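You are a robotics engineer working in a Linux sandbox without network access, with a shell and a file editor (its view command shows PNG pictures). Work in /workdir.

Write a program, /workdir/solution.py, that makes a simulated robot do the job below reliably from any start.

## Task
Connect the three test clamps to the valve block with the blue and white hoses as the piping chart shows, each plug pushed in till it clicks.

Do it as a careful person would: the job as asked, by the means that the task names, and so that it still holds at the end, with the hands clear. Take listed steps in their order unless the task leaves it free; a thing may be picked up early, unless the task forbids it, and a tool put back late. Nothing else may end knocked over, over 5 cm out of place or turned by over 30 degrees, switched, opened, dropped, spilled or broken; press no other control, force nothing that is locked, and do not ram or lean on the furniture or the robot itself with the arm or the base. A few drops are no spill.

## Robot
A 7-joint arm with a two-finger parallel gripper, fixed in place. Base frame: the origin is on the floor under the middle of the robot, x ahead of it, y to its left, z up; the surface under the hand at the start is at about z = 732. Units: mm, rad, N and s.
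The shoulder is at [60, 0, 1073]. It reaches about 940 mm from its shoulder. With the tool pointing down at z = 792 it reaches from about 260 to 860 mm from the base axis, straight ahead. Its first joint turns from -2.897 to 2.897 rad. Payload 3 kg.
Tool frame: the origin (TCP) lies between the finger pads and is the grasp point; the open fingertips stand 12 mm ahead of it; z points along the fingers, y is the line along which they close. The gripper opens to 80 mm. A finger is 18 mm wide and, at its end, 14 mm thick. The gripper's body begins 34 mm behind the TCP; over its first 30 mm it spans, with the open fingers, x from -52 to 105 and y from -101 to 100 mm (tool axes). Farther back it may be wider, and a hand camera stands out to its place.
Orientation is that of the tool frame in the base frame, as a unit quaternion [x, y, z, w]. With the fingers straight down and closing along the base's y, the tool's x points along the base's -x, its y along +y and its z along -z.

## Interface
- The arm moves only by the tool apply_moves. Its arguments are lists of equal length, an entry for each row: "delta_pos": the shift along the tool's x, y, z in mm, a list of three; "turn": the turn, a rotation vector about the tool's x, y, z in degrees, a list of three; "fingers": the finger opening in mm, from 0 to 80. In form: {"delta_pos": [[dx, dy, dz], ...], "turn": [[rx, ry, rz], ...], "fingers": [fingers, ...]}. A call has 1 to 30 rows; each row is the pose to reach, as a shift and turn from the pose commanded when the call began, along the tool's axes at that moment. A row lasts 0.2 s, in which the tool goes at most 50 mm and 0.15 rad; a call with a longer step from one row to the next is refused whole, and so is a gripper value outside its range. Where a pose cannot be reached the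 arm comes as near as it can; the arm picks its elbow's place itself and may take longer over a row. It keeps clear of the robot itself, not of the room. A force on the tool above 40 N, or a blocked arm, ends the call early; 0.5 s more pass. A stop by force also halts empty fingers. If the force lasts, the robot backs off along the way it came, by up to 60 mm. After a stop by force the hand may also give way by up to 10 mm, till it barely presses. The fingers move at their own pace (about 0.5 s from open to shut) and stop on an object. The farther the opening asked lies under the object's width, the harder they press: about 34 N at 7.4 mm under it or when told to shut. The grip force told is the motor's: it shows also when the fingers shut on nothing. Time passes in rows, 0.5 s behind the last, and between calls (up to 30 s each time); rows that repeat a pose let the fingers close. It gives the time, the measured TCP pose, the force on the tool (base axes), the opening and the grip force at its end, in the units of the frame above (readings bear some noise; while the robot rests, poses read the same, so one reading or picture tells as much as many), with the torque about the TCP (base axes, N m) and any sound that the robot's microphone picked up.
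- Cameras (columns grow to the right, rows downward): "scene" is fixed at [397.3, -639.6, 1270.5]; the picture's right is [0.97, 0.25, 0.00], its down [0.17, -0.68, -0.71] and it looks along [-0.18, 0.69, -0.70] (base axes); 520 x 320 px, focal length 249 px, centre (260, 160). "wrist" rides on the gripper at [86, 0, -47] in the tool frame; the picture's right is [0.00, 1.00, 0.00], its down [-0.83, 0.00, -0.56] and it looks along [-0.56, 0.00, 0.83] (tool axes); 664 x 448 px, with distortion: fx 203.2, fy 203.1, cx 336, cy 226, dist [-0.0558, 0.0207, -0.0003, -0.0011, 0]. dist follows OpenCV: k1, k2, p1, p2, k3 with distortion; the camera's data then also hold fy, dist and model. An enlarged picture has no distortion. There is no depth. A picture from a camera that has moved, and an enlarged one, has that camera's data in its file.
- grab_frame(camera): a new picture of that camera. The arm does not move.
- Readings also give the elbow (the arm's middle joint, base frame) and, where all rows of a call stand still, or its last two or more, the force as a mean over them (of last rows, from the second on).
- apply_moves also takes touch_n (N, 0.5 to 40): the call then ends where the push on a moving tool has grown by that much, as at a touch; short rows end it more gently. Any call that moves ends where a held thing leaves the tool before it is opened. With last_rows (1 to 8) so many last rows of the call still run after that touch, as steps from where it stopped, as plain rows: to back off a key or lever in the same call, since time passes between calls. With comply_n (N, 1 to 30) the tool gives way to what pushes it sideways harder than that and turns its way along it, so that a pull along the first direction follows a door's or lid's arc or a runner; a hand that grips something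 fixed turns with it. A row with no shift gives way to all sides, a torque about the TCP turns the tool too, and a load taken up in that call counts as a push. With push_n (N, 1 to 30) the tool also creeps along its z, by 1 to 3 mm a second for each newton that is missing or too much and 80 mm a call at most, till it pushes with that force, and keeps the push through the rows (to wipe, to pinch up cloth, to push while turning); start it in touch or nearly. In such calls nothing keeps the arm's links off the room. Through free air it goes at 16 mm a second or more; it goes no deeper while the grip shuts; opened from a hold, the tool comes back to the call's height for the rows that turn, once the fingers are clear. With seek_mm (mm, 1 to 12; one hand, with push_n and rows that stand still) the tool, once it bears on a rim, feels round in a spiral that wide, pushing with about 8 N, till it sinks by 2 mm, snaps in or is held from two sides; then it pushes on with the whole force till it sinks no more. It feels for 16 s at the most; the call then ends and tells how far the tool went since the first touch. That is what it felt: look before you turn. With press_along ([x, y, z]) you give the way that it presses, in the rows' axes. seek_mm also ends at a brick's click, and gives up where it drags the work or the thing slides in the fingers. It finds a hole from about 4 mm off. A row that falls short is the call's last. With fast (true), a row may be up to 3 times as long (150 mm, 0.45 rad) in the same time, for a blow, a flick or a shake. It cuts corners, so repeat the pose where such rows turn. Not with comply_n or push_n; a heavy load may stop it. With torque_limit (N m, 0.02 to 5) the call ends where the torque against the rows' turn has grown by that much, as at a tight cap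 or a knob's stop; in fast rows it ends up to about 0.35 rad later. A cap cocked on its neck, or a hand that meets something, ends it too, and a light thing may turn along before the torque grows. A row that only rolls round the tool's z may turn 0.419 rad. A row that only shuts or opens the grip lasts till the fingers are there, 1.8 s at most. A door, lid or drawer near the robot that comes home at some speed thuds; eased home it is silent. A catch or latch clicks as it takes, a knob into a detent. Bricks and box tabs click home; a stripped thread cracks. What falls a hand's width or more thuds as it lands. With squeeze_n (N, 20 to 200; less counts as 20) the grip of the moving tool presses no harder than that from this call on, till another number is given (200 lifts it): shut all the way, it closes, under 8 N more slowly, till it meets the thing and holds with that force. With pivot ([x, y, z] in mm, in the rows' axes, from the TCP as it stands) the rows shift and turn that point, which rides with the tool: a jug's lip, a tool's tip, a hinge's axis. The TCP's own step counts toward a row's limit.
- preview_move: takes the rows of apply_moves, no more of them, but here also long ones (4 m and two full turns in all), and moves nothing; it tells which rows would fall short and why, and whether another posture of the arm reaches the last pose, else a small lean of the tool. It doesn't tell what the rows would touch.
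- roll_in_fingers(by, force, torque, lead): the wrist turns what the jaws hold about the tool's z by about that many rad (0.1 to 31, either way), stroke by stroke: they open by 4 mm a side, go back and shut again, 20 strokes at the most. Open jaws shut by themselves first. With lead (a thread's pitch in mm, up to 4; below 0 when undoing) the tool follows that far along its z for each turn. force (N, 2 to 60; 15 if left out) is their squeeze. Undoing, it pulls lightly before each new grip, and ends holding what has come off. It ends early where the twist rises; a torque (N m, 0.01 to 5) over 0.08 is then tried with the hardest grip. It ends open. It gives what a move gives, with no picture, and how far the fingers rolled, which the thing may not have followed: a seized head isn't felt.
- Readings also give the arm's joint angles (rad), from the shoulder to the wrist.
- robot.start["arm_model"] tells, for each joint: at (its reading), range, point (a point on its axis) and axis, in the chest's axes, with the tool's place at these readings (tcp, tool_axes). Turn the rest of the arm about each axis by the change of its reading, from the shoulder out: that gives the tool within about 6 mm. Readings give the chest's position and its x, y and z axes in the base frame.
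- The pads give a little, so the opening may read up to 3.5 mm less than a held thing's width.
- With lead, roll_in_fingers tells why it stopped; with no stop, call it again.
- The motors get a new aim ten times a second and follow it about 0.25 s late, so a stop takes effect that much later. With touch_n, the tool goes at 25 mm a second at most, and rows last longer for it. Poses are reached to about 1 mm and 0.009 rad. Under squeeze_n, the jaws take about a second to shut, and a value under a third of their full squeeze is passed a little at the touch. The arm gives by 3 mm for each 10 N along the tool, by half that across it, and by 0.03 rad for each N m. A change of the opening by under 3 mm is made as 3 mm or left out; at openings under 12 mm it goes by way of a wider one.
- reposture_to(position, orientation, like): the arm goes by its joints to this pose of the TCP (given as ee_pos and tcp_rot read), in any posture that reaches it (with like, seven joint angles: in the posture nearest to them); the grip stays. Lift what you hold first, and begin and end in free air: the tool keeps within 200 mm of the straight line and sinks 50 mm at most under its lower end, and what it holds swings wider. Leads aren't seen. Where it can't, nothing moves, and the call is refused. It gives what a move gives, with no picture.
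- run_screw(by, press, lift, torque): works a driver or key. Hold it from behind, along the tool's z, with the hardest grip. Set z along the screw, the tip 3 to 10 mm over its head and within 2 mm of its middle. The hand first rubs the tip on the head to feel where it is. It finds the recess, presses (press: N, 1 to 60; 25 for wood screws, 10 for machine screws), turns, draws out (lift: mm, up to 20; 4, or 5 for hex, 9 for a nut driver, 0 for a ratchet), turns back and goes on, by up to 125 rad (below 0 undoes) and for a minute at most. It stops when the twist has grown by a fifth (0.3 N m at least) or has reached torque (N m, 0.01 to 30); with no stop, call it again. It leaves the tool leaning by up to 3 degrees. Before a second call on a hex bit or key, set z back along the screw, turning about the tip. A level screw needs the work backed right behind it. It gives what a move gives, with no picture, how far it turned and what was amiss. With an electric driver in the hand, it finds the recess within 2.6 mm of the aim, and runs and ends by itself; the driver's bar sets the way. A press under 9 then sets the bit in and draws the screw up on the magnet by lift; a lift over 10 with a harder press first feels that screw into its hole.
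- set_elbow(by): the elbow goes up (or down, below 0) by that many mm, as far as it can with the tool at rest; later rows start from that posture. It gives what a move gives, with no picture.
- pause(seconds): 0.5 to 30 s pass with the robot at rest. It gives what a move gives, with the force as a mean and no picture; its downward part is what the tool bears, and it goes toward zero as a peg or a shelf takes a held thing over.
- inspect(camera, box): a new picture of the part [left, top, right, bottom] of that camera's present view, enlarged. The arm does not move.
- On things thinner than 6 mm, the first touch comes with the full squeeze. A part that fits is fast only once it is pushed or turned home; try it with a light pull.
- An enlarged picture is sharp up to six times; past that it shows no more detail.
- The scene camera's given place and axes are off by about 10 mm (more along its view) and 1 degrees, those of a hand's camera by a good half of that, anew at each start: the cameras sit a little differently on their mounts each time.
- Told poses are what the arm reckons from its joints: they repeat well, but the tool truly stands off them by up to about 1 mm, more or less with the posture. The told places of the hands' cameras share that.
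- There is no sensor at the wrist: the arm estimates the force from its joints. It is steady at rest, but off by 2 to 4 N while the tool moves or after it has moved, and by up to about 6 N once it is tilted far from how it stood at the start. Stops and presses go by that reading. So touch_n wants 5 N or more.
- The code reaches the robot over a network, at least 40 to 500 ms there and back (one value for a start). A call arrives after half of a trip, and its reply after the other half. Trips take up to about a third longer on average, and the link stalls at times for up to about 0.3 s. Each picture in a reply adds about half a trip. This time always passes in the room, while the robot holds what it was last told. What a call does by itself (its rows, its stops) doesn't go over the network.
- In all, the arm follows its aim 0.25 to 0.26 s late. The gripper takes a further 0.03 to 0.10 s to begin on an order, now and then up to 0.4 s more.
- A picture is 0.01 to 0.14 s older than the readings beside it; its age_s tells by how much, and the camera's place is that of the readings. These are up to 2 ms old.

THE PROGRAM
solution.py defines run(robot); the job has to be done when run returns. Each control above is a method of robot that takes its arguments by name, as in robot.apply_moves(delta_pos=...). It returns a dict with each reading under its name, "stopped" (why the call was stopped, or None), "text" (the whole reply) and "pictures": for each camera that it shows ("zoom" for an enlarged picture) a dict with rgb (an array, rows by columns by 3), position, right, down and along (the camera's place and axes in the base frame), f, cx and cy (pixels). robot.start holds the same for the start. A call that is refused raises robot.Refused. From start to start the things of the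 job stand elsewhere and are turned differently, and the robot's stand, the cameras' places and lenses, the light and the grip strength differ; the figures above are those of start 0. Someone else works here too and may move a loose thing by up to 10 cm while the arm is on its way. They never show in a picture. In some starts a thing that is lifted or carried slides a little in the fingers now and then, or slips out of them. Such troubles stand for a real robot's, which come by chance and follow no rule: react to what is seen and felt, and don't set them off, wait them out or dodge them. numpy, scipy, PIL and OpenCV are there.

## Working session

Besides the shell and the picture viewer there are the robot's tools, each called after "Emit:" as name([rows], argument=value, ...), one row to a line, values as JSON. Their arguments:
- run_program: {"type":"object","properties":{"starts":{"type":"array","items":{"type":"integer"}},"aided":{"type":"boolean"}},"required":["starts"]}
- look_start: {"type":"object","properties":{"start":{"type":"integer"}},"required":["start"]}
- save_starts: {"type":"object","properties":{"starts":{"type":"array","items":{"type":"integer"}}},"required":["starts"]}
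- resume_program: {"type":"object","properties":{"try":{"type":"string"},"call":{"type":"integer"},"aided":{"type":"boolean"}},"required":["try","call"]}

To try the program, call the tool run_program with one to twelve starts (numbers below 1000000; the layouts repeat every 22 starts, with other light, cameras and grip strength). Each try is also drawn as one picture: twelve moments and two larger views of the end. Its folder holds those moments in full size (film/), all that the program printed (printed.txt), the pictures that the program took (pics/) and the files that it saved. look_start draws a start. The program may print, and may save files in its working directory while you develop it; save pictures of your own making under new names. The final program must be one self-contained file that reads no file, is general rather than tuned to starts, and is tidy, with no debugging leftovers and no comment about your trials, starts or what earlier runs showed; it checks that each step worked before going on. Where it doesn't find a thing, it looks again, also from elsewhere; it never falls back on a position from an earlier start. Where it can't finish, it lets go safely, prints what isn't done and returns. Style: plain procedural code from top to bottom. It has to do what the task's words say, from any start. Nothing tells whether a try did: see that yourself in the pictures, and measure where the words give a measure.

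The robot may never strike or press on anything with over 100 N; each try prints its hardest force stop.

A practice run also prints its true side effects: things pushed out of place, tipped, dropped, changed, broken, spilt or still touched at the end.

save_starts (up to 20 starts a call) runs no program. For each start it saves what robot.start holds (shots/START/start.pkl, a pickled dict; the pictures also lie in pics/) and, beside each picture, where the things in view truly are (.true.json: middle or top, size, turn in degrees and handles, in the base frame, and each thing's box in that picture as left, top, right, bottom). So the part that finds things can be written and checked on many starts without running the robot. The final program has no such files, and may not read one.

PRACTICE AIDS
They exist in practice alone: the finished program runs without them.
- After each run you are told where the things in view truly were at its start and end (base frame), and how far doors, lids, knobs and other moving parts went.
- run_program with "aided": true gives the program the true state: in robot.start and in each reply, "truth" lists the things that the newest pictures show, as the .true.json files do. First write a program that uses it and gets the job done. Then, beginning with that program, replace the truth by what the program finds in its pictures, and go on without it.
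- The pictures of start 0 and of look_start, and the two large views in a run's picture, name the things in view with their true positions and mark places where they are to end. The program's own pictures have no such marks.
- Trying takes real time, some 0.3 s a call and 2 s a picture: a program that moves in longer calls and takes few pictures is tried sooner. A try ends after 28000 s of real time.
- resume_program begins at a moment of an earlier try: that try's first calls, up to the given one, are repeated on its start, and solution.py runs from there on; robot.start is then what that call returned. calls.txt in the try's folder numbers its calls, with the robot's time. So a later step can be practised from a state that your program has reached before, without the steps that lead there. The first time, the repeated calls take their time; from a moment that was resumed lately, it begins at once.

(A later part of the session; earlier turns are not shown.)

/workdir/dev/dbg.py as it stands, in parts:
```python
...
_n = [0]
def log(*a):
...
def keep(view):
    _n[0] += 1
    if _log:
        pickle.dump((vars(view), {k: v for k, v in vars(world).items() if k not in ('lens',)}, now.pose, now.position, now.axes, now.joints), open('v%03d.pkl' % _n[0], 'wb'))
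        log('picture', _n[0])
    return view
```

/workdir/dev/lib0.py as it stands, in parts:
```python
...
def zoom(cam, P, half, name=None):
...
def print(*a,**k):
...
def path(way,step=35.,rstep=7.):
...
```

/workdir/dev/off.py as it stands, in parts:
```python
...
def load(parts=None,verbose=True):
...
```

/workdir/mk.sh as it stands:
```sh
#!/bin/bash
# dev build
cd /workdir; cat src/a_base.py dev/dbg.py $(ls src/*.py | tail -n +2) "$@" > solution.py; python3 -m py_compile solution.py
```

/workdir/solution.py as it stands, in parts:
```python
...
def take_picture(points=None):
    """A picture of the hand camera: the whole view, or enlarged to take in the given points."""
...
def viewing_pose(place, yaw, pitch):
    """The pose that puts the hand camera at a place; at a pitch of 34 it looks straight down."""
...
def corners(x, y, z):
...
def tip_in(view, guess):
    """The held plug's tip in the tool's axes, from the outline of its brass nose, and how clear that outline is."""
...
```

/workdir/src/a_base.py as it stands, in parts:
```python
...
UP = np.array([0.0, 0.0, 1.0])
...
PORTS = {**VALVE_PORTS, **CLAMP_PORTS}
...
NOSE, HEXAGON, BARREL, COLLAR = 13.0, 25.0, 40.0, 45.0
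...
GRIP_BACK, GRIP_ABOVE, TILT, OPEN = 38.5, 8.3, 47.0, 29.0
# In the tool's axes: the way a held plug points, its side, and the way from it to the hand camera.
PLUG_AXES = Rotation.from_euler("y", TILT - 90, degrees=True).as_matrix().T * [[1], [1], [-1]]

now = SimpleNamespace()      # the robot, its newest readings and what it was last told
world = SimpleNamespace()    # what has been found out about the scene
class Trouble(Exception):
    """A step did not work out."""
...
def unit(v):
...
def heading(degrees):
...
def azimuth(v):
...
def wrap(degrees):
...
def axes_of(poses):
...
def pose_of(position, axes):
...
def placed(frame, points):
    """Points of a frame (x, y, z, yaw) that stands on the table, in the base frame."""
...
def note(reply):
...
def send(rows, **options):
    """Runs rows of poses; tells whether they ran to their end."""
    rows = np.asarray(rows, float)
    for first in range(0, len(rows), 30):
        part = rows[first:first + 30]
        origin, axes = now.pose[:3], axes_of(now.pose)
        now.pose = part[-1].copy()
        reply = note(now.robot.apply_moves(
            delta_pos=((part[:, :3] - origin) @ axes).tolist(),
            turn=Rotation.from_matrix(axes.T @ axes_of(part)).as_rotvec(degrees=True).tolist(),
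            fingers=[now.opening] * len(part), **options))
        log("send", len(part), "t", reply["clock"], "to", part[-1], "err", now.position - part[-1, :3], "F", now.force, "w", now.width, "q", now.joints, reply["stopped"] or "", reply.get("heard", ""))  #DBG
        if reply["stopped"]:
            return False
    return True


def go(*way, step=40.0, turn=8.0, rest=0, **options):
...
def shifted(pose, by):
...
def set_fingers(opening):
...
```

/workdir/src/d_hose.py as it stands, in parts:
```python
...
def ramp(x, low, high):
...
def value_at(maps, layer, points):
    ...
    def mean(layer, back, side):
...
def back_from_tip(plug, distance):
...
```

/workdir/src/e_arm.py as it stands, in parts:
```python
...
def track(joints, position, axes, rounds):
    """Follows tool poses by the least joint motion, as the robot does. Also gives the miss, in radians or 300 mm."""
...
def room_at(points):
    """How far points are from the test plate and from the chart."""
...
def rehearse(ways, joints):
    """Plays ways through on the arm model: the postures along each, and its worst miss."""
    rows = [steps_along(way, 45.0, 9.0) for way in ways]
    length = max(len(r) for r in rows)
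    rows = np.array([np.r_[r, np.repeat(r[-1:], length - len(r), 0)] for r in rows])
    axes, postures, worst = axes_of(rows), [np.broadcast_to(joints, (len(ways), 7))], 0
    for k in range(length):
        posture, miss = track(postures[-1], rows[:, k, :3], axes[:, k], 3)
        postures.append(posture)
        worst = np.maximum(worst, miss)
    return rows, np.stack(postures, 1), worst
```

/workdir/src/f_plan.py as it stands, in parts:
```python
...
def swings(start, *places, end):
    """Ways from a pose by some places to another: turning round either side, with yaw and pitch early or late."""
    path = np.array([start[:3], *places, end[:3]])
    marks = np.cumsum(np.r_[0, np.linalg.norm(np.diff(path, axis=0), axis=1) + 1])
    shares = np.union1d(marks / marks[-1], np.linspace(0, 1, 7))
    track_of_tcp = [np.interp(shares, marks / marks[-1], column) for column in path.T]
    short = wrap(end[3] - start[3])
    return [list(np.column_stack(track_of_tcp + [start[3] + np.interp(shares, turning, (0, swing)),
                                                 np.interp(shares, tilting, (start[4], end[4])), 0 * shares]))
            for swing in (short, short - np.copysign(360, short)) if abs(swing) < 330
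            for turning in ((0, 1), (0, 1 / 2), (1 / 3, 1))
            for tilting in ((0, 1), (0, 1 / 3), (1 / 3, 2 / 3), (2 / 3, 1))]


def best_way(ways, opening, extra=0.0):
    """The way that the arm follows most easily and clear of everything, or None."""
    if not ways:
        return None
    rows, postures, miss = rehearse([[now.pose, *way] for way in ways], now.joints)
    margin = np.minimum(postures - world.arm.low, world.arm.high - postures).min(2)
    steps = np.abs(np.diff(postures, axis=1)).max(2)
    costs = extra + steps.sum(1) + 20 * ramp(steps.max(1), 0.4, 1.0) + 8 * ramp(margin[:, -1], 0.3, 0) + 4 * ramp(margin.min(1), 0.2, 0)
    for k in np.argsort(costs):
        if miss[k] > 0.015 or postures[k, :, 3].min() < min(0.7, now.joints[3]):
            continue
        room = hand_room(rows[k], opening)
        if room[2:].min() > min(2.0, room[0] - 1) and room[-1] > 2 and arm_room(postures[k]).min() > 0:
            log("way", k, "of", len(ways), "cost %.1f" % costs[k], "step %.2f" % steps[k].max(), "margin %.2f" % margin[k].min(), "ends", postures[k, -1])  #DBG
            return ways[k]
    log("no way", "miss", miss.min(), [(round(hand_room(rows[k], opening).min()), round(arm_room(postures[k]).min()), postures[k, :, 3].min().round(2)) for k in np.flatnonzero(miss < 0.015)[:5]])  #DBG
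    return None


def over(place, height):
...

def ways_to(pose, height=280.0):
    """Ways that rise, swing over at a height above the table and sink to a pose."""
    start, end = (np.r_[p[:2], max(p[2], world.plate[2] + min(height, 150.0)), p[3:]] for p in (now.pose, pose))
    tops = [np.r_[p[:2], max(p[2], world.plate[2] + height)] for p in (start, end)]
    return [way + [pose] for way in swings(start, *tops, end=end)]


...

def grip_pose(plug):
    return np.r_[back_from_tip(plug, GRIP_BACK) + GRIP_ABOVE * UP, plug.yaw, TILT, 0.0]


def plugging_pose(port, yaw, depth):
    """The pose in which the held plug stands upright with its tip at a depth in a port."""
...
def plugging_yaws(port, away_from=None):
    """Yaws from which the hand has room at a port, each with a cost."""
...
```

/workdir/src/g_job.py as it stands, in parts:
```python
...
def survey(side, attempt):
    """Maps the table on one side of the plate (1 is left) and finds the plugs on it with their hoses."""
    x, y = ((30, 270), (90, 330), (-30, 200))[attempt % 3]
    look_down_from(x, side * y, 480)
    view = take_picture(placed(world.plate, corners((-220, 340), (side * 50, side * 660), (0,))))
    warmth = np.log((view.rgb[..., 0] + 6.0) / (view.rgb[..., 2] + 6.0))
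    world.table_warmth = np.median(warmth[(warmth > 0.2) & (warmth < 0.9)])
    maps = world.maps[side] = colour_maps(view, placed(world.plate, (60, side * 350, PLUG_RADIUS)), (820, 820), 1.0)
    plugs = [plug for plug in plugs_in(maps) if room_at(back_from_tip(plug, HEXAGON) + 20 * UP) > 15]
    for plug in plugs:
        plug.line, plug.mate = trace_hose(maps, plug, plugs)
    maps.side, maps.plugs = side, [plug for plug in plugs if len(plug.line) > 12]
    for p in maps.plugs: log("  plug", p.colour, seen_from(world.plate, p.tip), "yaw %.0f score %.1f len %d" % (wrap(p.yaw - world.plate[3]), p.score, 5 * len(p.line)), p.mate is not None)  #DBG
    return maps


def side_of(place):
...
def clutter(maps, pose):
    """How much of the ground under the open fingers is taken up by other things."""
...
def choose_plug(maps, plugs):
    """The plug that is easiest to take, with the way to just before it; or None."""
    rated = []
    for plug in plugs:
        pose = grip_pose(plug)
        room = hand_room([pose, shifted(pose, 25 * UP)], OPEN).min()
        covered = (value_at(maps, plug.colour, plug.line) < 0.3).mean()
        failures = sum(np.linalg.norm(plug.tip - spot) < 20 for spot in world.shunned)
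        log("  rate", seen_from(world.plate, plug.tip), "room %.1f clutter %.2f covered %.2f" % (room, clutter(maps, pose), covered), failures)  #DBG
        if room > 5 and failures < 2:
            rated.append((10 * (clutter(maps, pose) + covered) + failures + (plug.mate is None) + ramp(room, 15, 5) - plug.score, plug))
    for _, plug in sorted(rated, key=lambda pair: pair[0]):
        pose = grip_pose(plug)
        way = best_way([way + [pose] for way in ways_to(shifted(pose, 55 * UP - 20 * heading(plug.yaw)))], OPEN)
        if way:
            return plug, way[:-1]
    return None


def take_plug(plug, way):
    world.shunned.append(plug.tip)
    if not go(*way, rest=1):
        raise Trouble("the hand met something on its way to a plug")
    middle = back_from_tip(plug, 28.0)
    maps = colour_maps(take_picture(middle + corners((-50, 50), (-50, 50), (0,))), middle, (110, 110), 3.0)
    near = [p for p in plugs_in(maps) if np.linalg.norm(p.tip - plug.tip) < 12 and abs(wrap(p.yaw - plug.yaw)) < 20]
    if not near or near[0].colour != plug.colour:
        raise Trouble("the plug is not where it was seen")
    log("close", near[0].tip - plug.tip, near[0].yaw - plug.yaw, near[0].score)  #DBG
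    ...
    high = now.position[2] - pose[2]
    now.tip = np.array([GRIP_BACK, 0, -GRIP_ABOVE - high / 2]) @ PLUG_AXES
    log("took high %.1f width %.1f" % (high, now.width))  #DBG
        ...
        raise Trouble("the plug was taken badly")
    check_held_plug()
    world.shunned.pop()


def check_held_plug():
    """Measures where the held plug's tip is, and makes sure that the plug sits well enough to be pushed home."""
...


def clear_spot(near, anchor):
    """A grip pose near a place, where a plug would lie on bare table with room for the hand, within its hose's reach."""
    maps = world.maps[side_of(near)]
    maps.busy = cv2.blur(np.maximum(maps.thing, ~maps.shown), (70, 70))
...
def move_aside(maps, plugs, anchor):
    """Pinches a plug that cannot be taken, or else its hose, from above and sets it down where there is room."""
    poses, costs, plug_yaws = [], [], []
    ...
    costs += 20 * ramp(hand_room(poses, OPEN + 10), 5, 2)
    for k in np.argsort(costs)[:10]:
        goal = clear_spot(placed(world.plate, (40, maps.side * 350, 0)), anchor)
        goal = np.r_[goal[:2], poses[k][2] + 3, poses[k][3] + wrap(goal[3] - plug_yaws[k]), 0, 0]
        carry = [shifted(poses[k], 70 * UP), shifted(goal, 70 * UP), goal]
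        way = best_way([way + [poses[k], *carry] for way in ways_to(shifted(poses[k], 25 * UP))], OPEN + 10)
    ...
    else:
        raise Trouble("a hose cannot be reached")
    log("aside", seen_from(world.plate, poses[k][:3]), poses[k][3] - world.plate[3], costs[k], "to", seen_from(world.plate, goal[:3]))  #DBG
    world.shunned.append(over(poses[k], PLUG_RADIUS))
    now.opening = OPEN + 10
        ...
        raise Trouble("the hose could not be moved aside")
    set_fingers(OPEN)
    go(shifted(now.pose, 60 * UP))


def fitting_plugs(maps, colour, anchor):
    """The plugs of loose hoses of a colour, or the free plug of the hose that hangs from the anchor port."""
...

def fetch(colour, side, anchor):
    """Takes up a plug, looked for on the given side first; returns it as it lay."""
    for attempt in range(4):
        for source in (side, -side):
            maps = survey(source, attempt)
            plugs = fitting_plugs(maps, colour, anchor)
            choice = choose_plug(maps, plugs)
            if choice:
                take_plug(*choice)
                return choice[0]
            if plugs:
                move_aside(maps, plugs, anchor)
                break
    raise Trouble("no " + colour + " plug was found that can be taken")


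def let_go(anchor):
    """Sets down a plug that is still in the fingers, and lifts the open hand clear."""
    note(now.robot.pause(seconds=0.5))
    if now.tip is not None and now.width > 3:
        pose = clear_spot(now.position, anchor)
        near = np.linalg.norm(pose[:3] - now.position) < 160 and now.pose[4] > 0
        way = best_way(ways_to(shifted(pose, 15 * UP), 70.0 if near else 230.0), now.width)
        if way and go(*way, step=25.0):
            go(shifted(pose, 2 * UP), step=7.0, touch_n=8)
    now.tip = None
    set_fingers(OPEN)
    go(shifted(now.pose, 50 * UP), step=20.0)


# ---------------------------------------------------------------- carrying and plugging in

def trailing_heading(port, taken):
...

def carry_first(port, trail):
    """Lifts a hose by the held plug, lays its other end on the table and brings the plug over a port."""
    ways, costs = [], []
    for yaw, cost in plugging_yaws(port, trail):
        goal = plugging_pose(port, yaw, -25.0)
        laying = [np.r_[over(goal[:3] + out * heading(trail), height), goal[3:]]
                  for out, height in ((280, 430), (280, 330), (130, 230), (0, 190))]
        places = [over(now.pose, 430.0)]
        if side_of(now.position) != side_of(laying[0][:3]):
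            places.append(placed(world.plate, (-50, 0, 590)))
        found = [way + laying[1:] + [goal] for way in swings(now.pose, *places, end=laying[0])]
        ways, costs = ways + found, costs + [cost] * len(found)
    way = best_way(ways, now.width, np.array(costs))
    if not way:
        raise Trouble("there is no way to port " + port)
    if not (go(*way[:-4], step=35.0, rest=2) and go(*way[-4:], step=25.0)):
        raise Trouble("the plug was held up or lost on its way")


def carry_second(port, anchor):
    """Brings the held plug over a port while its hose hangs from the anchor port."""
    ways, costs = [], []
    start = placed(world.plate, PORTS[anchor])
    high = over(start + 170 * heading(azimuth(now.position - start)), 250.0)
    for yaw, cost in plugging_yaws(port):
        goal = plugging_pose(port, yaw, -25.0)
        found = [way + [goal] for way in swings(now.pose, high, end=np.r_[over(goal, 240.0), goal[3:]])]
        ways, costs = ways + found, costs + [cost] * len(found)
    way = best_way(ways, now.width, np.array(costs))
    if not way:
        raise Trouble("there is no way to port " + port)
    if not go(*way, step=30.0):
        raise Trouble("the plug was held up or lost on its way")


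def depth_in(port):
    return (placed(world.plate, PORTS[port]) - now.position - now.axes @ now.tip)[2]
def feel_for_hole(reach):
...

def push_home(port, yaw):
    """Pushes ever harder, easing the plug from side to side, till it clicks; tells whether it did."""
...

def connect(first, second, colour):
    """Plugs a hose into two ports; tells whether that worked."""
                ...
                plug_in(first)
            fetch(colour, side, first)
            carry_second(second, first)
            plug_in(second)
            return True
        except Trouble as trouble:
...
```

View /workdir/v/a.png

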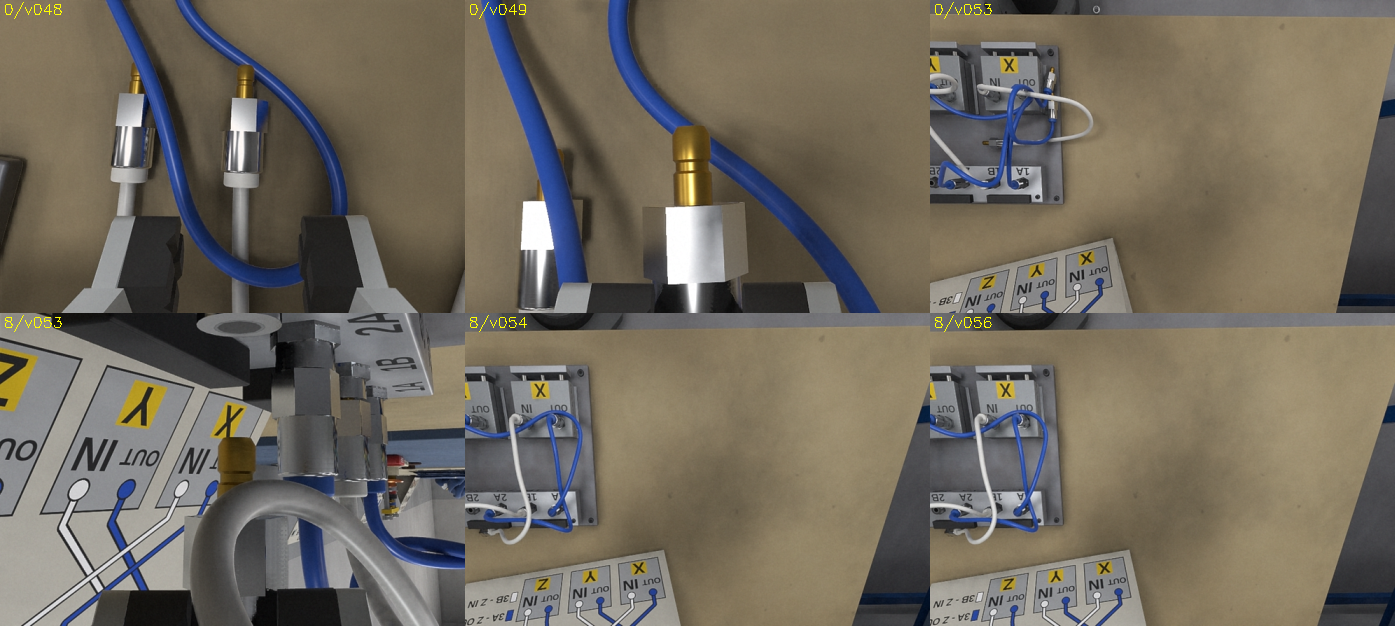

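```bash
cd /workdir; python3 - <<'E'
def sub(f,a,b,n=1):
    s=open(f).read(); assert a in s,(f,a); open(f,'w').write(s.replace(a,b))
def between(f,a,b,new):
    s=open(f).read(); i=s.index(a); j=s.index(b,i) if b else len(s); open(f,'w').write(s[:i]+new+s[j:])
sub('src/a_base.py','from_euler("y", TILT - 90, degrees=True)','from_euler("y", -TILT, degrees=True)')
sub('src/e_arm.py','''        worst = np.maximum(worst, miss)
''','''        worst = np.maximum(worst, miss)
''')
F='src/f_plan.py'
sub(F,"if miss[k] > 0.015 or postures[k, :, 3].min() < min(0.7, now.joints[3]):","if miss[k] > 0.025 or postures[k, :, 3].min() < min(0.55, now.joints[3] - 0.05):")
sub(F,"miss < 0.015","miss < 0.025")
sub(F,"+ 4 * ramp(margin.min(1), 0.2, 0)\n","+ 4 * ramp(margin.min(1), 0.2, 0)\n    costs += 10 * ramp(np.abs(postures[..., 2]).max(1), 0.8, 1.6)\n")
between(F,"def ways_to","def grip_pose",'''def in_reach(place):
    """A place to pass through, drawn in towards the robot where the arm would be stretched."""
    limit = np.interp(place[2] - world.plate[2], (150, 280, 450, 600), (800, 740, 670, 560))
    return np.r_[place[:2] * min(1.0, limit / np.linalg.norm(place[:2])), place[2]]


def ways_to(pose, height=270.0):
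    """Ways that rise, swing over at a height above the table and sink to a pose."""
    start, end = (np.r_[p[:2], max(p[2], world.plate[2] + min(height, 110.0)), p[3:]] for p in (now.pose, pose))
    tops = [p[:3] if p[2] > world.plate[2] + height - 5 else in_reach(over(p, height)) for p in (start, end)]
    return [way + [pose] for way in swings(start, *tops, end=end)]


def look_down_from(x, y, height):
    """Brings the camera over a spot of the plate's frame, or as near to that as the arm reaches, with the elbow up."""
    spot = placed(world.plate, (x, y, height))
    back = max(0.0, np.linalg.norm(spot[:2]) - 600)
    pose = viewing_pose(spot - back * heading(azimuth(spot)), world.plate[3] + 180, 22 - back / 8)
    way = best_way(ways_to(pose), now.opening)
    if way and not go(*way, rest=1):
        raise Trouble("the hand was held up on its way")
    if not way or abs(now.joints[2]) > 0.45:
        upright = np.r_[np.radians(azimuth(pose)), 0.3, 0, 1.5, 0, 1.5, np.radians(azimuth(pose) - world.plate[3])]
        note(now.robot.reposture_to(position=pose[:3].tolist(), orientation=Rotation.from_matrix(axes_of(pose)).as_quat().tolist(),
                                    like=track(upright[None], pose[:3], axes_of(pose), 12)[0][0].tolist()))
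        now.pose = pose_of(now.position, now.axes)
        log("elbow", now.reply["clock"], now.joints, now.position - pose[:3], now.reply["stopped"])  #DBG


def rise(height):
    """Lifts the hand out from among the hoses. Where one has caught on it, tips that part down so that it slides off."""
    free = now.force
    for _ in range(6):
        if now.position[2] > world.plate[2] + height - 5 or go(np.r_[over(now.pose, height), now.pose[3:]], step=10.0, touch_n=10):
            return
        go(shifted(now.pose, 5 * UP), rest=2)
        pull = now.force - free
        log("HOOKED", pull, now.reply["ft_torque"], np.cross(pull, now.reply["ft_torque"]) * 1000 / (pull @ pull))  #DBG
        if pull[2] < -3:
            lever = 1000 * np.cross(pull, now.reply["ft_torque"]) / (pull @ pull)
            lever = (lever - pull * lever[2] / pull[2]) * (1, 1, 0)
            outward = unit(lever if np.linalg.norm(lever) > 35 else now.axes[:, 2] * (1, 1, 0))
            tip = Rotation.from_rotvec(40 * np.cross(UP, outward), degrees=True).as_matrix()
            lever = min(np.linalg.norm(lever), 100.0) * outward
            go(shifted(now.pose, -15 * UP))
            go(pose_of(now.position + lever - tip @ lever, tip @ now.axes), turn=4.0, touch_n=12)
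    raise Trouble("the hand is caught in a hose")


''')
sub(F,"np.interp(shares, tilting, (start[4], end[4])), 0 * shares]","np.interp(shares, tilting, (start[4], end[4])), start[5] * (1 - shares)]")

G='src/g_job.py'
sub(G,'''    maps.side, maps.plugs = side, [plug for plug in plugs if len(plug.line) > 12]
''','''    maps.side, maps.plugs = side, [plug for plug in plugs if len(plug.line) > 12]
    for plug in maps.plugs:
        plug.covered = first_cover(maps, plug)
''')
sub(G,"5 * len(p.line)), p.mate is not None)","5 * len(p.line)), p.mate is not None, p.covered)")
open('src/d_hose.py','a').write('''

def first_cover(maps, plug):
    """How far from a plug's tip another hose first lies across it or its hose; infinite where none does."""
    own = np.r_[back_from_tip(plug, np.arange(0, COLLAR, 5.0)), plug.line]
    own = ndimage.zoom(own, (3, 1), order=1)
    first = np.inf
    for other in maps.plugs:
        if other is not plug and other is not plug.mate and other.mate is not plug:
            gaps = np.linalg.norm(own[:, None] - ndimage.zoom(other.line, (3, 1), order=1), axis=2).min(1)
            stretches, count = ndimage.label(gaps < 4)
            for (k,) in ndimage.minimum_position(gaps, stretches, range(1, count + 1)) if count else []:
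                if gaps[k] < 2.5 and (value_at(maps, "blue", own[k:k + 1])[0] > 0.4) == (other.colour == "blue"):
                    first = min(first, k * 5 / 3)
    return first
''')
sub(G,'''        covered = (value_at(maps, plug.colour, plug.line) < 0.3).mean()
''','')
sub(G,'''"room %.1f clutter %.2f covered %.2f" % (room, clutter(maps, pose), covered)''','''"room %.1f clutter %.2f" % (room, clutter(maps, pose))''')
sub(G,'''            rated.append((10 * (clutter(maps, pose) + covered) + failures + (plug.mate is None) + ramp(room, 15, 5) - plug.score, plug))''',
'''            doubts = failures + (plug.mate is None) + ramp(room, 15, 5) + 3 * ramp(plug.covered, 600, 0)
            rated.append((10 * clutter(maps, pose) + doubts - plug.score / 2, plug))''')
sub(G,"-GRIP_ABOVE - high / 2]","-GRIP_ABOVE - high]")
sub(G,'''    check_held_plug()
    world.shunned.pop()''','''    check_held_plug(0.0)
    world.shunned.pop()''')
between(G,"def check_held_plug","def clear_spot",'''def check_held_plug(trust):
    """Measures the held plug's tip, its distance from the camera with the given trust, and makes sure that it sits well."""
    view = take_picture(now.position + (now.tip + corners((-22, 18), (-24, 24), (-22, 18))) @ now.axes.T)
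    tip, clearness = tip_in(view, now.tip)
    out, aside, nearer = PLUG_AXES @ tip
    log("held %.1f %.1f %.1f (%.1f) clear %.2f width %.1f" % (out, aside, nearer, PLUG_AXES[2] @ now.tip, clearness, now.width))  #DBG
    if clearness < 0.4 or not GRIP_BACK - 5 < out < GRIP_BACK + (9 if trust else 5) or abs(nearer + GRIP_ABOVE) > 11:
        raise Trouble("the plug does not sit well in the fingers")
    now.tip = np.array([out, aside, trust * nearer + (1 - trust) * PLUG_AXES[2] @ now.tip]) @ PLUG_AXES


''')
sub(G,"maps = world.maps[side_of(near)]","maps = world.maps[side_of(near if anchor is None else placed(world.plate, PORTS[anchor]))]")
between(G,"def fetch","# ---------------------------------------------------------------- carrying",'''def fetch(colour, side, anchor):
    """Takes up a plug, looked for on the given side first and if possible from under no other hose; returns it as it lay."""
    for attempt in range(4):
        for source in (side, -side):
            maps = survey(source, attempt)
            plugs = [plug for plug in fitting_plugs(maps, colour, anchor) if plug.covered > 140 or anchor or attempt > 1]
            choice = choose_plug(maps, plugs)
            if choice:
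                take_plug(*choice)
                return choice[0]
            if plugs and move_aside(maps, plugs, anchor):
                break
    raise Trouble("no " + colour + " plug was found that can be taken")


def let_go(anchor):
    """Sets down a plug that is still in the fingers, and lifts the open hand clear."""
    note(now.robot.pause(seconds=0.5))
    if now.tip is not None and now.width > 3:
        pose = clear_spot(now.position, anchor)
        near = np.linalg.norm(pose[:3] - now.position) < 160 and now.pose[4] > 0
        if not near:
            rise(200.0)
        way = best_way(ways_to(shifted(pose, 15 * UP), 70.0 if near else 230.0), now.width)
        if way and go(*way, step=25.0):
            go(shifted(pose, 2 * UP), step=7.0, touch_n=8)
    now.tip = None
    set_fingers(OPEN)
    rise(90.0 if room_at(over(now.position, 30.0)) > 60 else 265.0)


''')
sub(G,'''    else:
        raise Trouble("a hose cannot be reached")
''','''    else:
        return False
''')
sub(G,'''    set_fingers(OPEN)
    go(shifted(now.pose, 60 * UP))
''','''    set_fingers(OPEN)
    return go(shifted(now.pose, 60 * UP))
''')
sub(G,'''from above and sets it down where there is room."""''','''from above and sets it down where there is room, if it can."""''')
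sub(G,'''        goal = clear_spot(placed(world.plate, (40, maps.side * 350, 0)), anchor)
        goal = np.r_[goal[:2], poses[k][2] + 3, poses[k][3] + wrap(goal[3] - plug_yaws[k]), 0, 0]
''','''        goal = np.r_[spot[:2], poses[k][2] + 3, poses[k][3] + wrap(spot[3] - plug_yaws[k]), 0, 0]
''')
sub(G,'''    for k in np.argsort(costs)[:10]:
''','''    spot = clear_spot(placed(world.plate, (40, maps.side * 350, 0)), anchor)
    for k in np.argsort(costs)[:10]:
''')
between(G,"def carry_first","def depth_in",'''def carry_first(port, trail):
    """Lifts a hose by the held plug, lays its other end on the table and brings the plug high over a port."""
    ways, costs = [], []
    for yaw, cost in plugging_yaws(port, trail):
        goal = plugging_pose(port, yaw, NOSE)
        laying = [np.r_[in_reach(over(goal[:3] + out * heading(trail), height)), goal[3:]]
                  for out, height in ((280, 420), (280, 330), (130, 240), (0, 200))]
        places = [in_reach(over(now.pose, 420.0))]
        if side_of(now.position) != side_of(laying[0][:3]):
            places.append(in_reach(placed(world.plate, (-30, 0, 590))))
        found = [way + laying[1:] + [goal] for way in swings(now.pose, *places, end=laying[0])]
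        ways, costs = ways + found, costs + [cost] * len(found)
    way = best_way(ways, now.width, np.array(costs))
    if not way:
        raise Trouble("there is no way to port " + port)
    if not (go(*way[:-4], step=35.0, rest=2) and go(*way[-4:-1], step=25.0)):
        raise Trouble("the plug was held up or lost on its way")


def carry_second(port, anchor):
    """Brings the held plug high over a port while its hose hangs from the anchor port."""
    ways, costs = [], []
    start = placed(world.plate, PORTS[anchor])
    high = over(start + 170 * heading(azimuth(now.position - start)), 250.0)
    for yaw, cost in plugging_yaws(port):
        goal = plugging_pose(port, yaw, NOSE)
        found = [way + [goal] for way in swings(now.pose, high, end=np.r_[over(goal, 235.0), goal[3:]])]
        ways, costs = ways + found, costs + [cost] * len(found)
    way = best_way(ways, now.width, np.array(costs))
    if not way:
        raise Trouble("there is no way to port " + port)
    if not go(*way[:-1], step=30.0):
        raise Trouble("the plug was held up or lost on its way")


''')
between(G,"def push_home","def connect",'''def push_home(port, yaw, free):
    """Pushes ever harder, easing the plug sideways to where nothing binds it, till it clicks; tells whether it did."""
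    centre = now.position[:2]
    for push in (7.5, 9.0, 10.5, 11.5, 12.0):
        pose = np.r_[centre, plugging_pose(port, yaw, 8.0 + push)[2:]]
        wiggle = [shifted(pose, 1.5 * heading(a)) for a in (0.0, 90.0, 180.0, 270.0)] if push > 8 else []
        go(pose, *wiggle, pose, step=4.0, rest=2)
        log("depth %.1f" % depth_in(port), (now.force - free).round(), now.heard)  #DBG
        if "snap" in now.heard or "click" in now.heard:
            go(np.r_[centre, plugging_pose(port, yaw, depth_in(port) + 6.0)[2:]])
            return True
        centre = centre + np.clip((now.force - free)[:2] / 3.5, -2, 2)
    return False


def plug_in(port):
    yaw = now.pose[3]
    for reach in (4.0, 6.0, 8.0):
        check_held_plug(0.7)
        now.heard = ""
        if not go(plugging_pose(port, yaw, -25.0), plugging_pose(port, yaw, -15.0), plugging_pose(port, yaw, -6.0), step=25.0, rest=2):
            raise Trouble("the plug was held up or lost over port " + port)
        free = now.force
        go(plugging_pose(port, yaw, 6.0), step=4.0, touch_n=7)
        log("depth %.1f" % depth_in(port))  #DBG
        if -5.0 < depth_in(port) < 4.0:
            feel_for_hole(reach)
            log("depth %.1f" % depth_in(port), "moved", (now.position - plugging_pose(port, yaw, 7.0)[:3]) @ np.c_[heading(yaw), heading(yaw + 90)])  #DBG
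        if depth_in(port) > 3.5 and push_home(port, yaw, free):
            break
        go(np.r_[now.position, now.pose[3:]])
        rise(170.0)
    else:
        raise Trouble("the plug did not click into port " + port)
    world.plugged.add(port)
    now.tip = None
    go(np.r_[now.position, now.pose[3:]])
    set_fingers(OPEN)
    go(shifted(now.pose, 8 * heading(yaw) + 15 * UP), step=10.0, rest=1)  #DBG
    take_picture(placed(world.plate, PORTS[port] + corners((-30, 30), (-30, 30), (-15, 45))))  #DBG
    go(shifted(now.pose, 30 * UP), step=15.0, rest=2)
    rise(265.0)


''')
sub(G,'''            fetch(colour, side, first)
            carry_second(second, first)
            plug_in(second)
''','''            if second not in world.plugged:
                fetch(colour, side, first)
                carry_second(second, first)
                plug_in(second)
''')
# dev: keep the program's state with each picture, for resuming
sub('dev/dbg.py',"{k: v for k, v in vars(world).items() if k not in ('lens',)}","{k: v for k, v in vars(world).items() if k not in ('lens','maps')}")
sub('dev/dbg.py',"        log('picture', _n[0])","        pickle.dump((now.tip, now.opening), open('n%03d.pkl' % _n[0], 'wb'))\n        log('picture', _n[0])")
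E
cat > dev/resume.py <<'E'
"""resume.py run picture 'code' -> solution.py that takes up that run's state; prints the call number"""
import sys,pickle,base64,os,subprocess,re,zlib
run,n,code=sys.argv[1],int(sys.argv[2]),sys.argv[3]
v,w,pose,pos,axes,q=pickle.load(open(f'runs/{run}/v{n:03d}.pkl','rb')); w.pop('maps',None)
f=f'runs/{run}/n{n:03d}.pkl'; tip,opening=pickle.load(open(f,'rb')) if os.path.exists(f) else (None,29.)
lens=pickle.load(open(f'runs/{run}/v001.pkl','rb')); lv=lens[0]; shape=lv.pop('rgb').shape
lv['told_place'],lv['told_axes']=(lv['told_place']-lens[3])@lens[4],lens[4].T@lv['told_axes']
blob=base64.b64encode(pickle.dumps((w,pose,tip,opening,lv,shape))).decode()
open('/tmp/tail.py','w').write(f'''
_run=run
def run(robot):
    import base64
    w,pose,tip,opening,lv,shape=pickle.loads(base64.b64decode("{blob}"))
    vars(world).update(w); world.lens=SimpleNamespace(rgb=np.zeros(shape),**lv); world.maps={{}}
    now.robot,now.opening,now.heard,now.tip,now.pose=robot,opening,"",tip,pose
    note(robot.pause(seconds=0.5)); now.pose=pose
'''+''.join('    '+l+'\n' for l in code.split('\n')))
subprocess.run(['./mk.sh','/tmp/tail.py'])
calls=[l for l in open(f'runs/{run}/calls.txt') if 'inspect' in l or 'grab_frame' in l]; print(calls[n-1])
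E
python3 dev/resume.py 018_start1 21 'go(shifted(now.pose, 20 * heading(now.pose[3]) + 35 * UP), step=20.0, rest=2)
rise(265.)
take_picture()
look_down_from(0,0,430)
take_picture()'; python3 -c "
import sys; sys.path.insert(0,'dev')
from off import *
g=load(); print(g['PLUG_AXES'])"; cd runs;  python3 ../dev/mv.py ../v/a.png 4 0.55 018_start8/v0{22,23}.pkl 018_start3/v0{60,61}.pkl
```

```text
77 177.0 s inspect

[[ 0.68  0.    0.73]
 [-0.    1.    0.  ]
 [ 0.73  0.   -0.68]]
```

View /workdir/v/a.png

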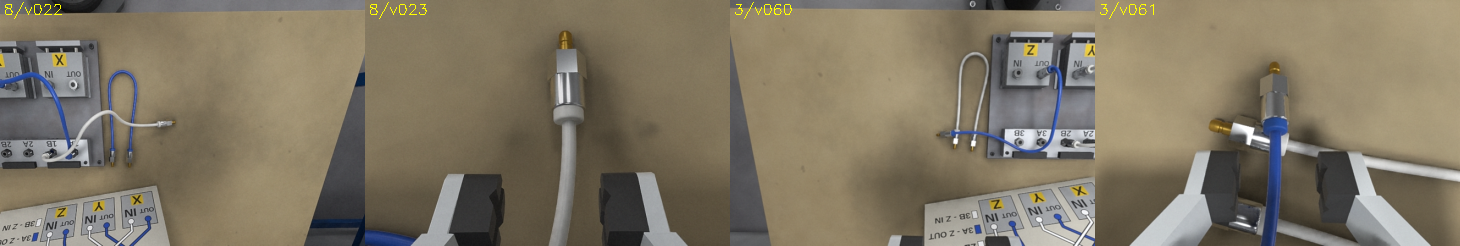

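```bash
cd /workdir && ls src dev && wc -l src/* && cat src/a_base.py src/b_cam.py
```

```text
dev:
cal0.pkl
dbg.py
e1.py
e10.py
e11.py
e2.py
e3.py
e4.py
e5.py
e6.py
e7.py
e8.py
e9.py
geo1.py
lg.py
lib0.py
mont.py
mv.py
off.py
rect.py
resume.py
s1.py
t1.py
t2.py
t3.py
t4.py
t5.py
t6.py
t7.py
t8.py
t9.py

src:
a_base.py
b_cam.py
c_plate.py
d_chart.py
d_hose.py
d_tip.py
e_arm.py
f_plan.py
g_job.py
  143 src/a_base.py
   77 src/b_cam.py
   92 src/c_plate.py
   32 src/d_chart.py
  118 src/d_hose.py
   20 src/d_tip.py
   95 src/e_arm.py
  115 src/f_plan.py
  370 src/g_job.py
 1062 total
"""Connects three test clamps to a valve block with six hoses, as the piping chart shows.

Lengths are in mm. A pose is [x, y, z, yaw, pitch, roll] with angles in degrees: with pitch and roll zero the
fingers point down and the hand camera stands out towards the yaw; a positive pitch swings the fingers that way too.
"""
from itertools import combinations
from types import SimpleNamespace

import cv2
import numpy as np
from scipy import ndimage
from scipy.optimize import least_squares, linear_sum_assignment
from scipy.spatial.transform import Rotation

UP = np.array([0.0, 0.0, 1.0])
TABLE_GUESS = 725.0

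# The test plate in its own frame: x from the clamps to the valve block, y to the left, z above the table.
VALVE_PORTS = {name: np.array([67.0, y, 53.0]) for name, y in
               zip(("1A", "1B", "2A", "2B", "3A", "3B"), (124, 76, 24, -24, -76, -124))}
CLAMP_PORTS = {name: np.array([-67.0, y, 64.0]) for name, y in
               zip(("X OUT", "X IN", "Y OUT", "Y IN", "Z OUT", "Z IN"), (142, 94, 24, -24, -94, -142))}
PORTS = {**VALVE_PORTS, **CLAMP_PORTS}
CLAMP_LABEL, CLAMP_PITCH = (-110.0, 0.0, 51.0), 118.0

# The chart is an A3 sheet that leans back. Places on it are (up the sheet, to the left of its middle).
CHART_SIZE, CHART_SLOPE = (300.0, 420.0), np.radians(60)
CHART_LABEL, CHART_PITCH = (32.3, 59.4), 97.2
CHART_VALVE_Y, CHART_CLAMP_Y = (162, 122.5, 79.6, 40, -3.2, -42.7), (176.3, 137, 79.4, 40, -18, -57.3)
CHART_LINE = (209.6, 185.0, 113.0, 89.0)    # a line's dot at the valve, its two bends and its dot at the clamp

# A plug, measured back from its tip: the brass nose, the hexagon, the round barrel and the collar end here.
NOSE, HEXAGON, BARREL, COLLAR = 13.0, 25.0, 40.0, 45.0
PLUG_RADIUS, HOSE_LENGTH = 8.0, 365.0

# A lying plug is taken by its barrel with the hand pitched by TILT, so that a quarter turn sets it upright.
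GRIP_BACK, GRIP_ABOVE, TILT, OPEN = 38.5, 8.3, 47.0, 29.0
# In the tool's axes: the way a held plug points, its side, and the way from it to the hand camera.
PLUG_AXES = Rotation.from_euler("y", -TILT, degrees=True).as_matrix().T * [[1], [1], [-1]]

now = SimpleNamespace()      # the robot, its newest readings and what it was last told
world = SimpleNamespace()    # what has been found out about the scene


class Trouble(Exception):
    """A step did not work out."""


# ---------------------------------------------------------------- geometry

def unit(v):
    v = np.asarray(v, float)
    return v / np.maximum(np.linalg.norm(v, axis=-1, keepdims=True), 1e-9)


def heading(degrees):
    a = np.radians(degrees)
    return np.stack([np.cos(a), np.sin(a), np.zeros_like(a)], -1)


def azimuth(v):
    return np.degrees(np.arctan2(v[..., 1], v[..., 0]))


def wrap(degrees):
    return (degrees + 180.0) % 360.0 - 180.0


def axes_of(poses):
    angles = np.asarray(poses, float)[..., [3, 5, 4]] + [0, 180, 0]
    turns = Rotation.from_euler("ZXY", angles.reshape(-1, 3), degrees=True)
    return turns.as_matrix().reshape(angles.shape + (3,))


def pose_of(position, axes):
    yaw, roll, pitch = Rotation.from_matrix(axes @ np.diag([1.0, -1.0, -1.0])).as_euler("ZXY", degrees=True)
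    return np.r_[position, yaw, -pitch, roll]


def placed(frame, points):
    """Points of a frame (x, y, z, yaw) that stands on the table, in the base frame."""
    return np.asarray(points, float) @ Rotation.from_euler("z", frame[3], degrees=True).as_matrix().T + frame[:3]


def seen_from(frame, points):
    return (np.asarray(points, float) - frame[:3]) @ Rotation.from_euler("z", frame[3], degrees=True).as_matrix()


# ---------------------------------------------------------------- talking to the robot

def note(reply):
    now.reply = reply
    now.position = np.array(reply["ee_pos"], float)
    now.axes = Rotation.from_quat(reply["tcp_rot"]).as_matrix()
    now.joints = np.array(reply["joint angles"], float)
    now.force = np.array(reply.get("mean force", reply["force"]), float)
    now.width = reply["gripper_width"]
    now.heard += str(reply.get("heard", ""))
    if reply["stopped"]:
        now.pose = pose_of(now.position, now.axes)
    return reply


def steps_along(way, step=40.0, turn=8.0):
    """Rows from the first pose of a way through the others, each yaw reached the short way round."""
    rows = []
    for a, b in zip(way, way[1:]):
        change = np.asarray(b, float) - a
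        change[3] = wrap(change[3])
        count = int(np.ceil(max(np.linalg.norm(change[:3]) / step, np.linalg.norm(change[3:]) / turn, 1)))
        rows += [a + change * k / count for k in range(1, count + 1)]
    return np.array(rows)


def send(rows, **options):
    """Runs rows of poses; tells whether they ran to their end."""
    rows = np.asarray(rows, float)
    for first in range(0, len(rows), 30):
        part = rows[first:first + 30]
        origin, axes = now.pose[:3], axes_of(now.pose)
        now.pose = part[-1].copy()
        reply = note(now.robot.apply_moves(
            delta_pos=((part[:, :3] - origin) @ axes).tolist(),
            turn=Rotation.from_matrix(axes.T @ axes_of(part)).as_rotvec(degrees=True).tolist(),
            fingers=[now.opening] * len(part), **options))
        log("send", len(part), "t", reply["clock"], "to", part[-1], "err", now.position - part[-1, :3], "F", now.force, "w", now.width, "q", now.joints, reply["stopped"] or "", reply.get("heard", ""))  #DBG
        if reply["stopped"]:
            return False
    return True


def go(*way, step=40.0, turn=8.0, rest=0, **options):
    rows = steps_along([now.pose, *way], step, turn)
    return send(np.r_[rows, np.repeat(rows[-1:], rest, 0)], **options)


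def shifted(pose, by):
    return np.r_[pose[:3] + by, pose[3:]]


def set_fingers(opening):
    now.opening = opening
    return send([now.pose] * 3)


# ---------------------------------------------------------------- pictures

def camera_of(picture):
    return SimpleNamespace(
        rgb=picture["rgb"], told_place=np.array(picture["position"], float),
        told_axes=np.column_stack([picture["right"], picture["down"], picture["along"]]),
        focal=np.array([picture["f"], picture.get("fy", picture["f"])]),
        centre=np.array([picture["cx"], picture["cy"]]), dist=picture.get("dist"))


def true_pose(view, mount=None):
    """Place and axes of the hand camera, allowing for how it sits on its mount."""
    mount = world.mount if mount is None else mount
    return view.told_place + view.told_axes @ mount[:3], view.told_axes @ Rotation.from_rotvec(mount[3:]).as_matrix()


def project(view, points, mount=None):
    place, axes = true_pose(view, mount)
    local = (np.asarray(points, float) - place) @ axes
    xy = local[..., :2] / np.maximum(local[..., 2:], 1.0)
    if view.dist is not None:
        r2 = np.minimum((xy ** 2).sum(-1, keepdims=True), 4.0)
        xy = xy * (1 + view.dist[0] * r2 + view.dist[1] * r2 ** 2)
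    return view.centre + view.focal * xy


def top_view(view, origin, yaw, size, scale):
    """The picture laid flat on a level plane: rows run along the yaw, columns to its left. Also each pixel's place."""
    along, across = ((np.arange(int(s * scale)) - (int(s * scale) - 1) / 2) / scale for s in size)
    places = origin + along[:, None, None] * heading(yaw) + across[None, :, None] * heading(yaw + 90.0)
    return sample(view, places), places


def sample(view, places):
    pixels = (project(view, places) - 0.5).astype(np.float32)
    return cv2.remap(view.rgb, pixels[..., 0], pixels[..., 1], cv2.INTER_LINEAR).astype(np.float32)


def hand_camera(position, axes):
    return SimpleNamespace(**{**vars(world.lens), "told_place": position + axes @ world.lens.told_place,
                              "told_axes": axes @ world.lens.told_axes})


def take_picture(points=None):
    """A picture of the hand camera: the whole view, or enlarged to take in the given points."""
    if points is None:
        return keep(camera_of(now.robot.grab_frame(camera="wrist")["pictures"]["wrist"]))  #DBG
        return camera_of(now.robot.grab_frame(camera="wrist")["pictures"]["wrist"])
    pixels = project(hand_camera(now.position, now.axes), points)
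    limit = np.array(world.lens.rgb.shape[1::-1])
    low, high = np.clip(pixels.min(0), 0, limit - 20), np.clip(pixels.max(0), 20, limit)
    box = [int(v) for v in (*low, *np.maximum(high, low + 20))]
    return keep(camera_of(now.robot.inspect(camera="wrist", box=box)["pictures"]["zoom"]))  #DBG
    return camera_of(now.robot.inspect(camera="wrist", box=box)["pictures"]["zoom"])


def viewing_pose(place, yaw, pitch):
    """The pose that puts the hand camera at a place; at a pitch of 34 it looks straight down."""
    pose = np.array([0, 0, 0, yaw, pitch, 0.0])
    pose[:3] = place - axes_of(pose) @ world.lens.told_place
    return pose


def corners(x, y, z):
    return np.array([[a, b, c] for a in x for b in y for c in z], float)


def blobs(mask, places, scale):
    """Centre, area and places of each patch of a mask."""
    labels, count = ndimage.label(mask)
    found = []
    for k, box in enumerate(ndimage.find_objects(labels), 1):
        points = places[box][labels[box] == k]
        found.append((points.mean(0), len(points) / scale ** 2, points))
    return found
```

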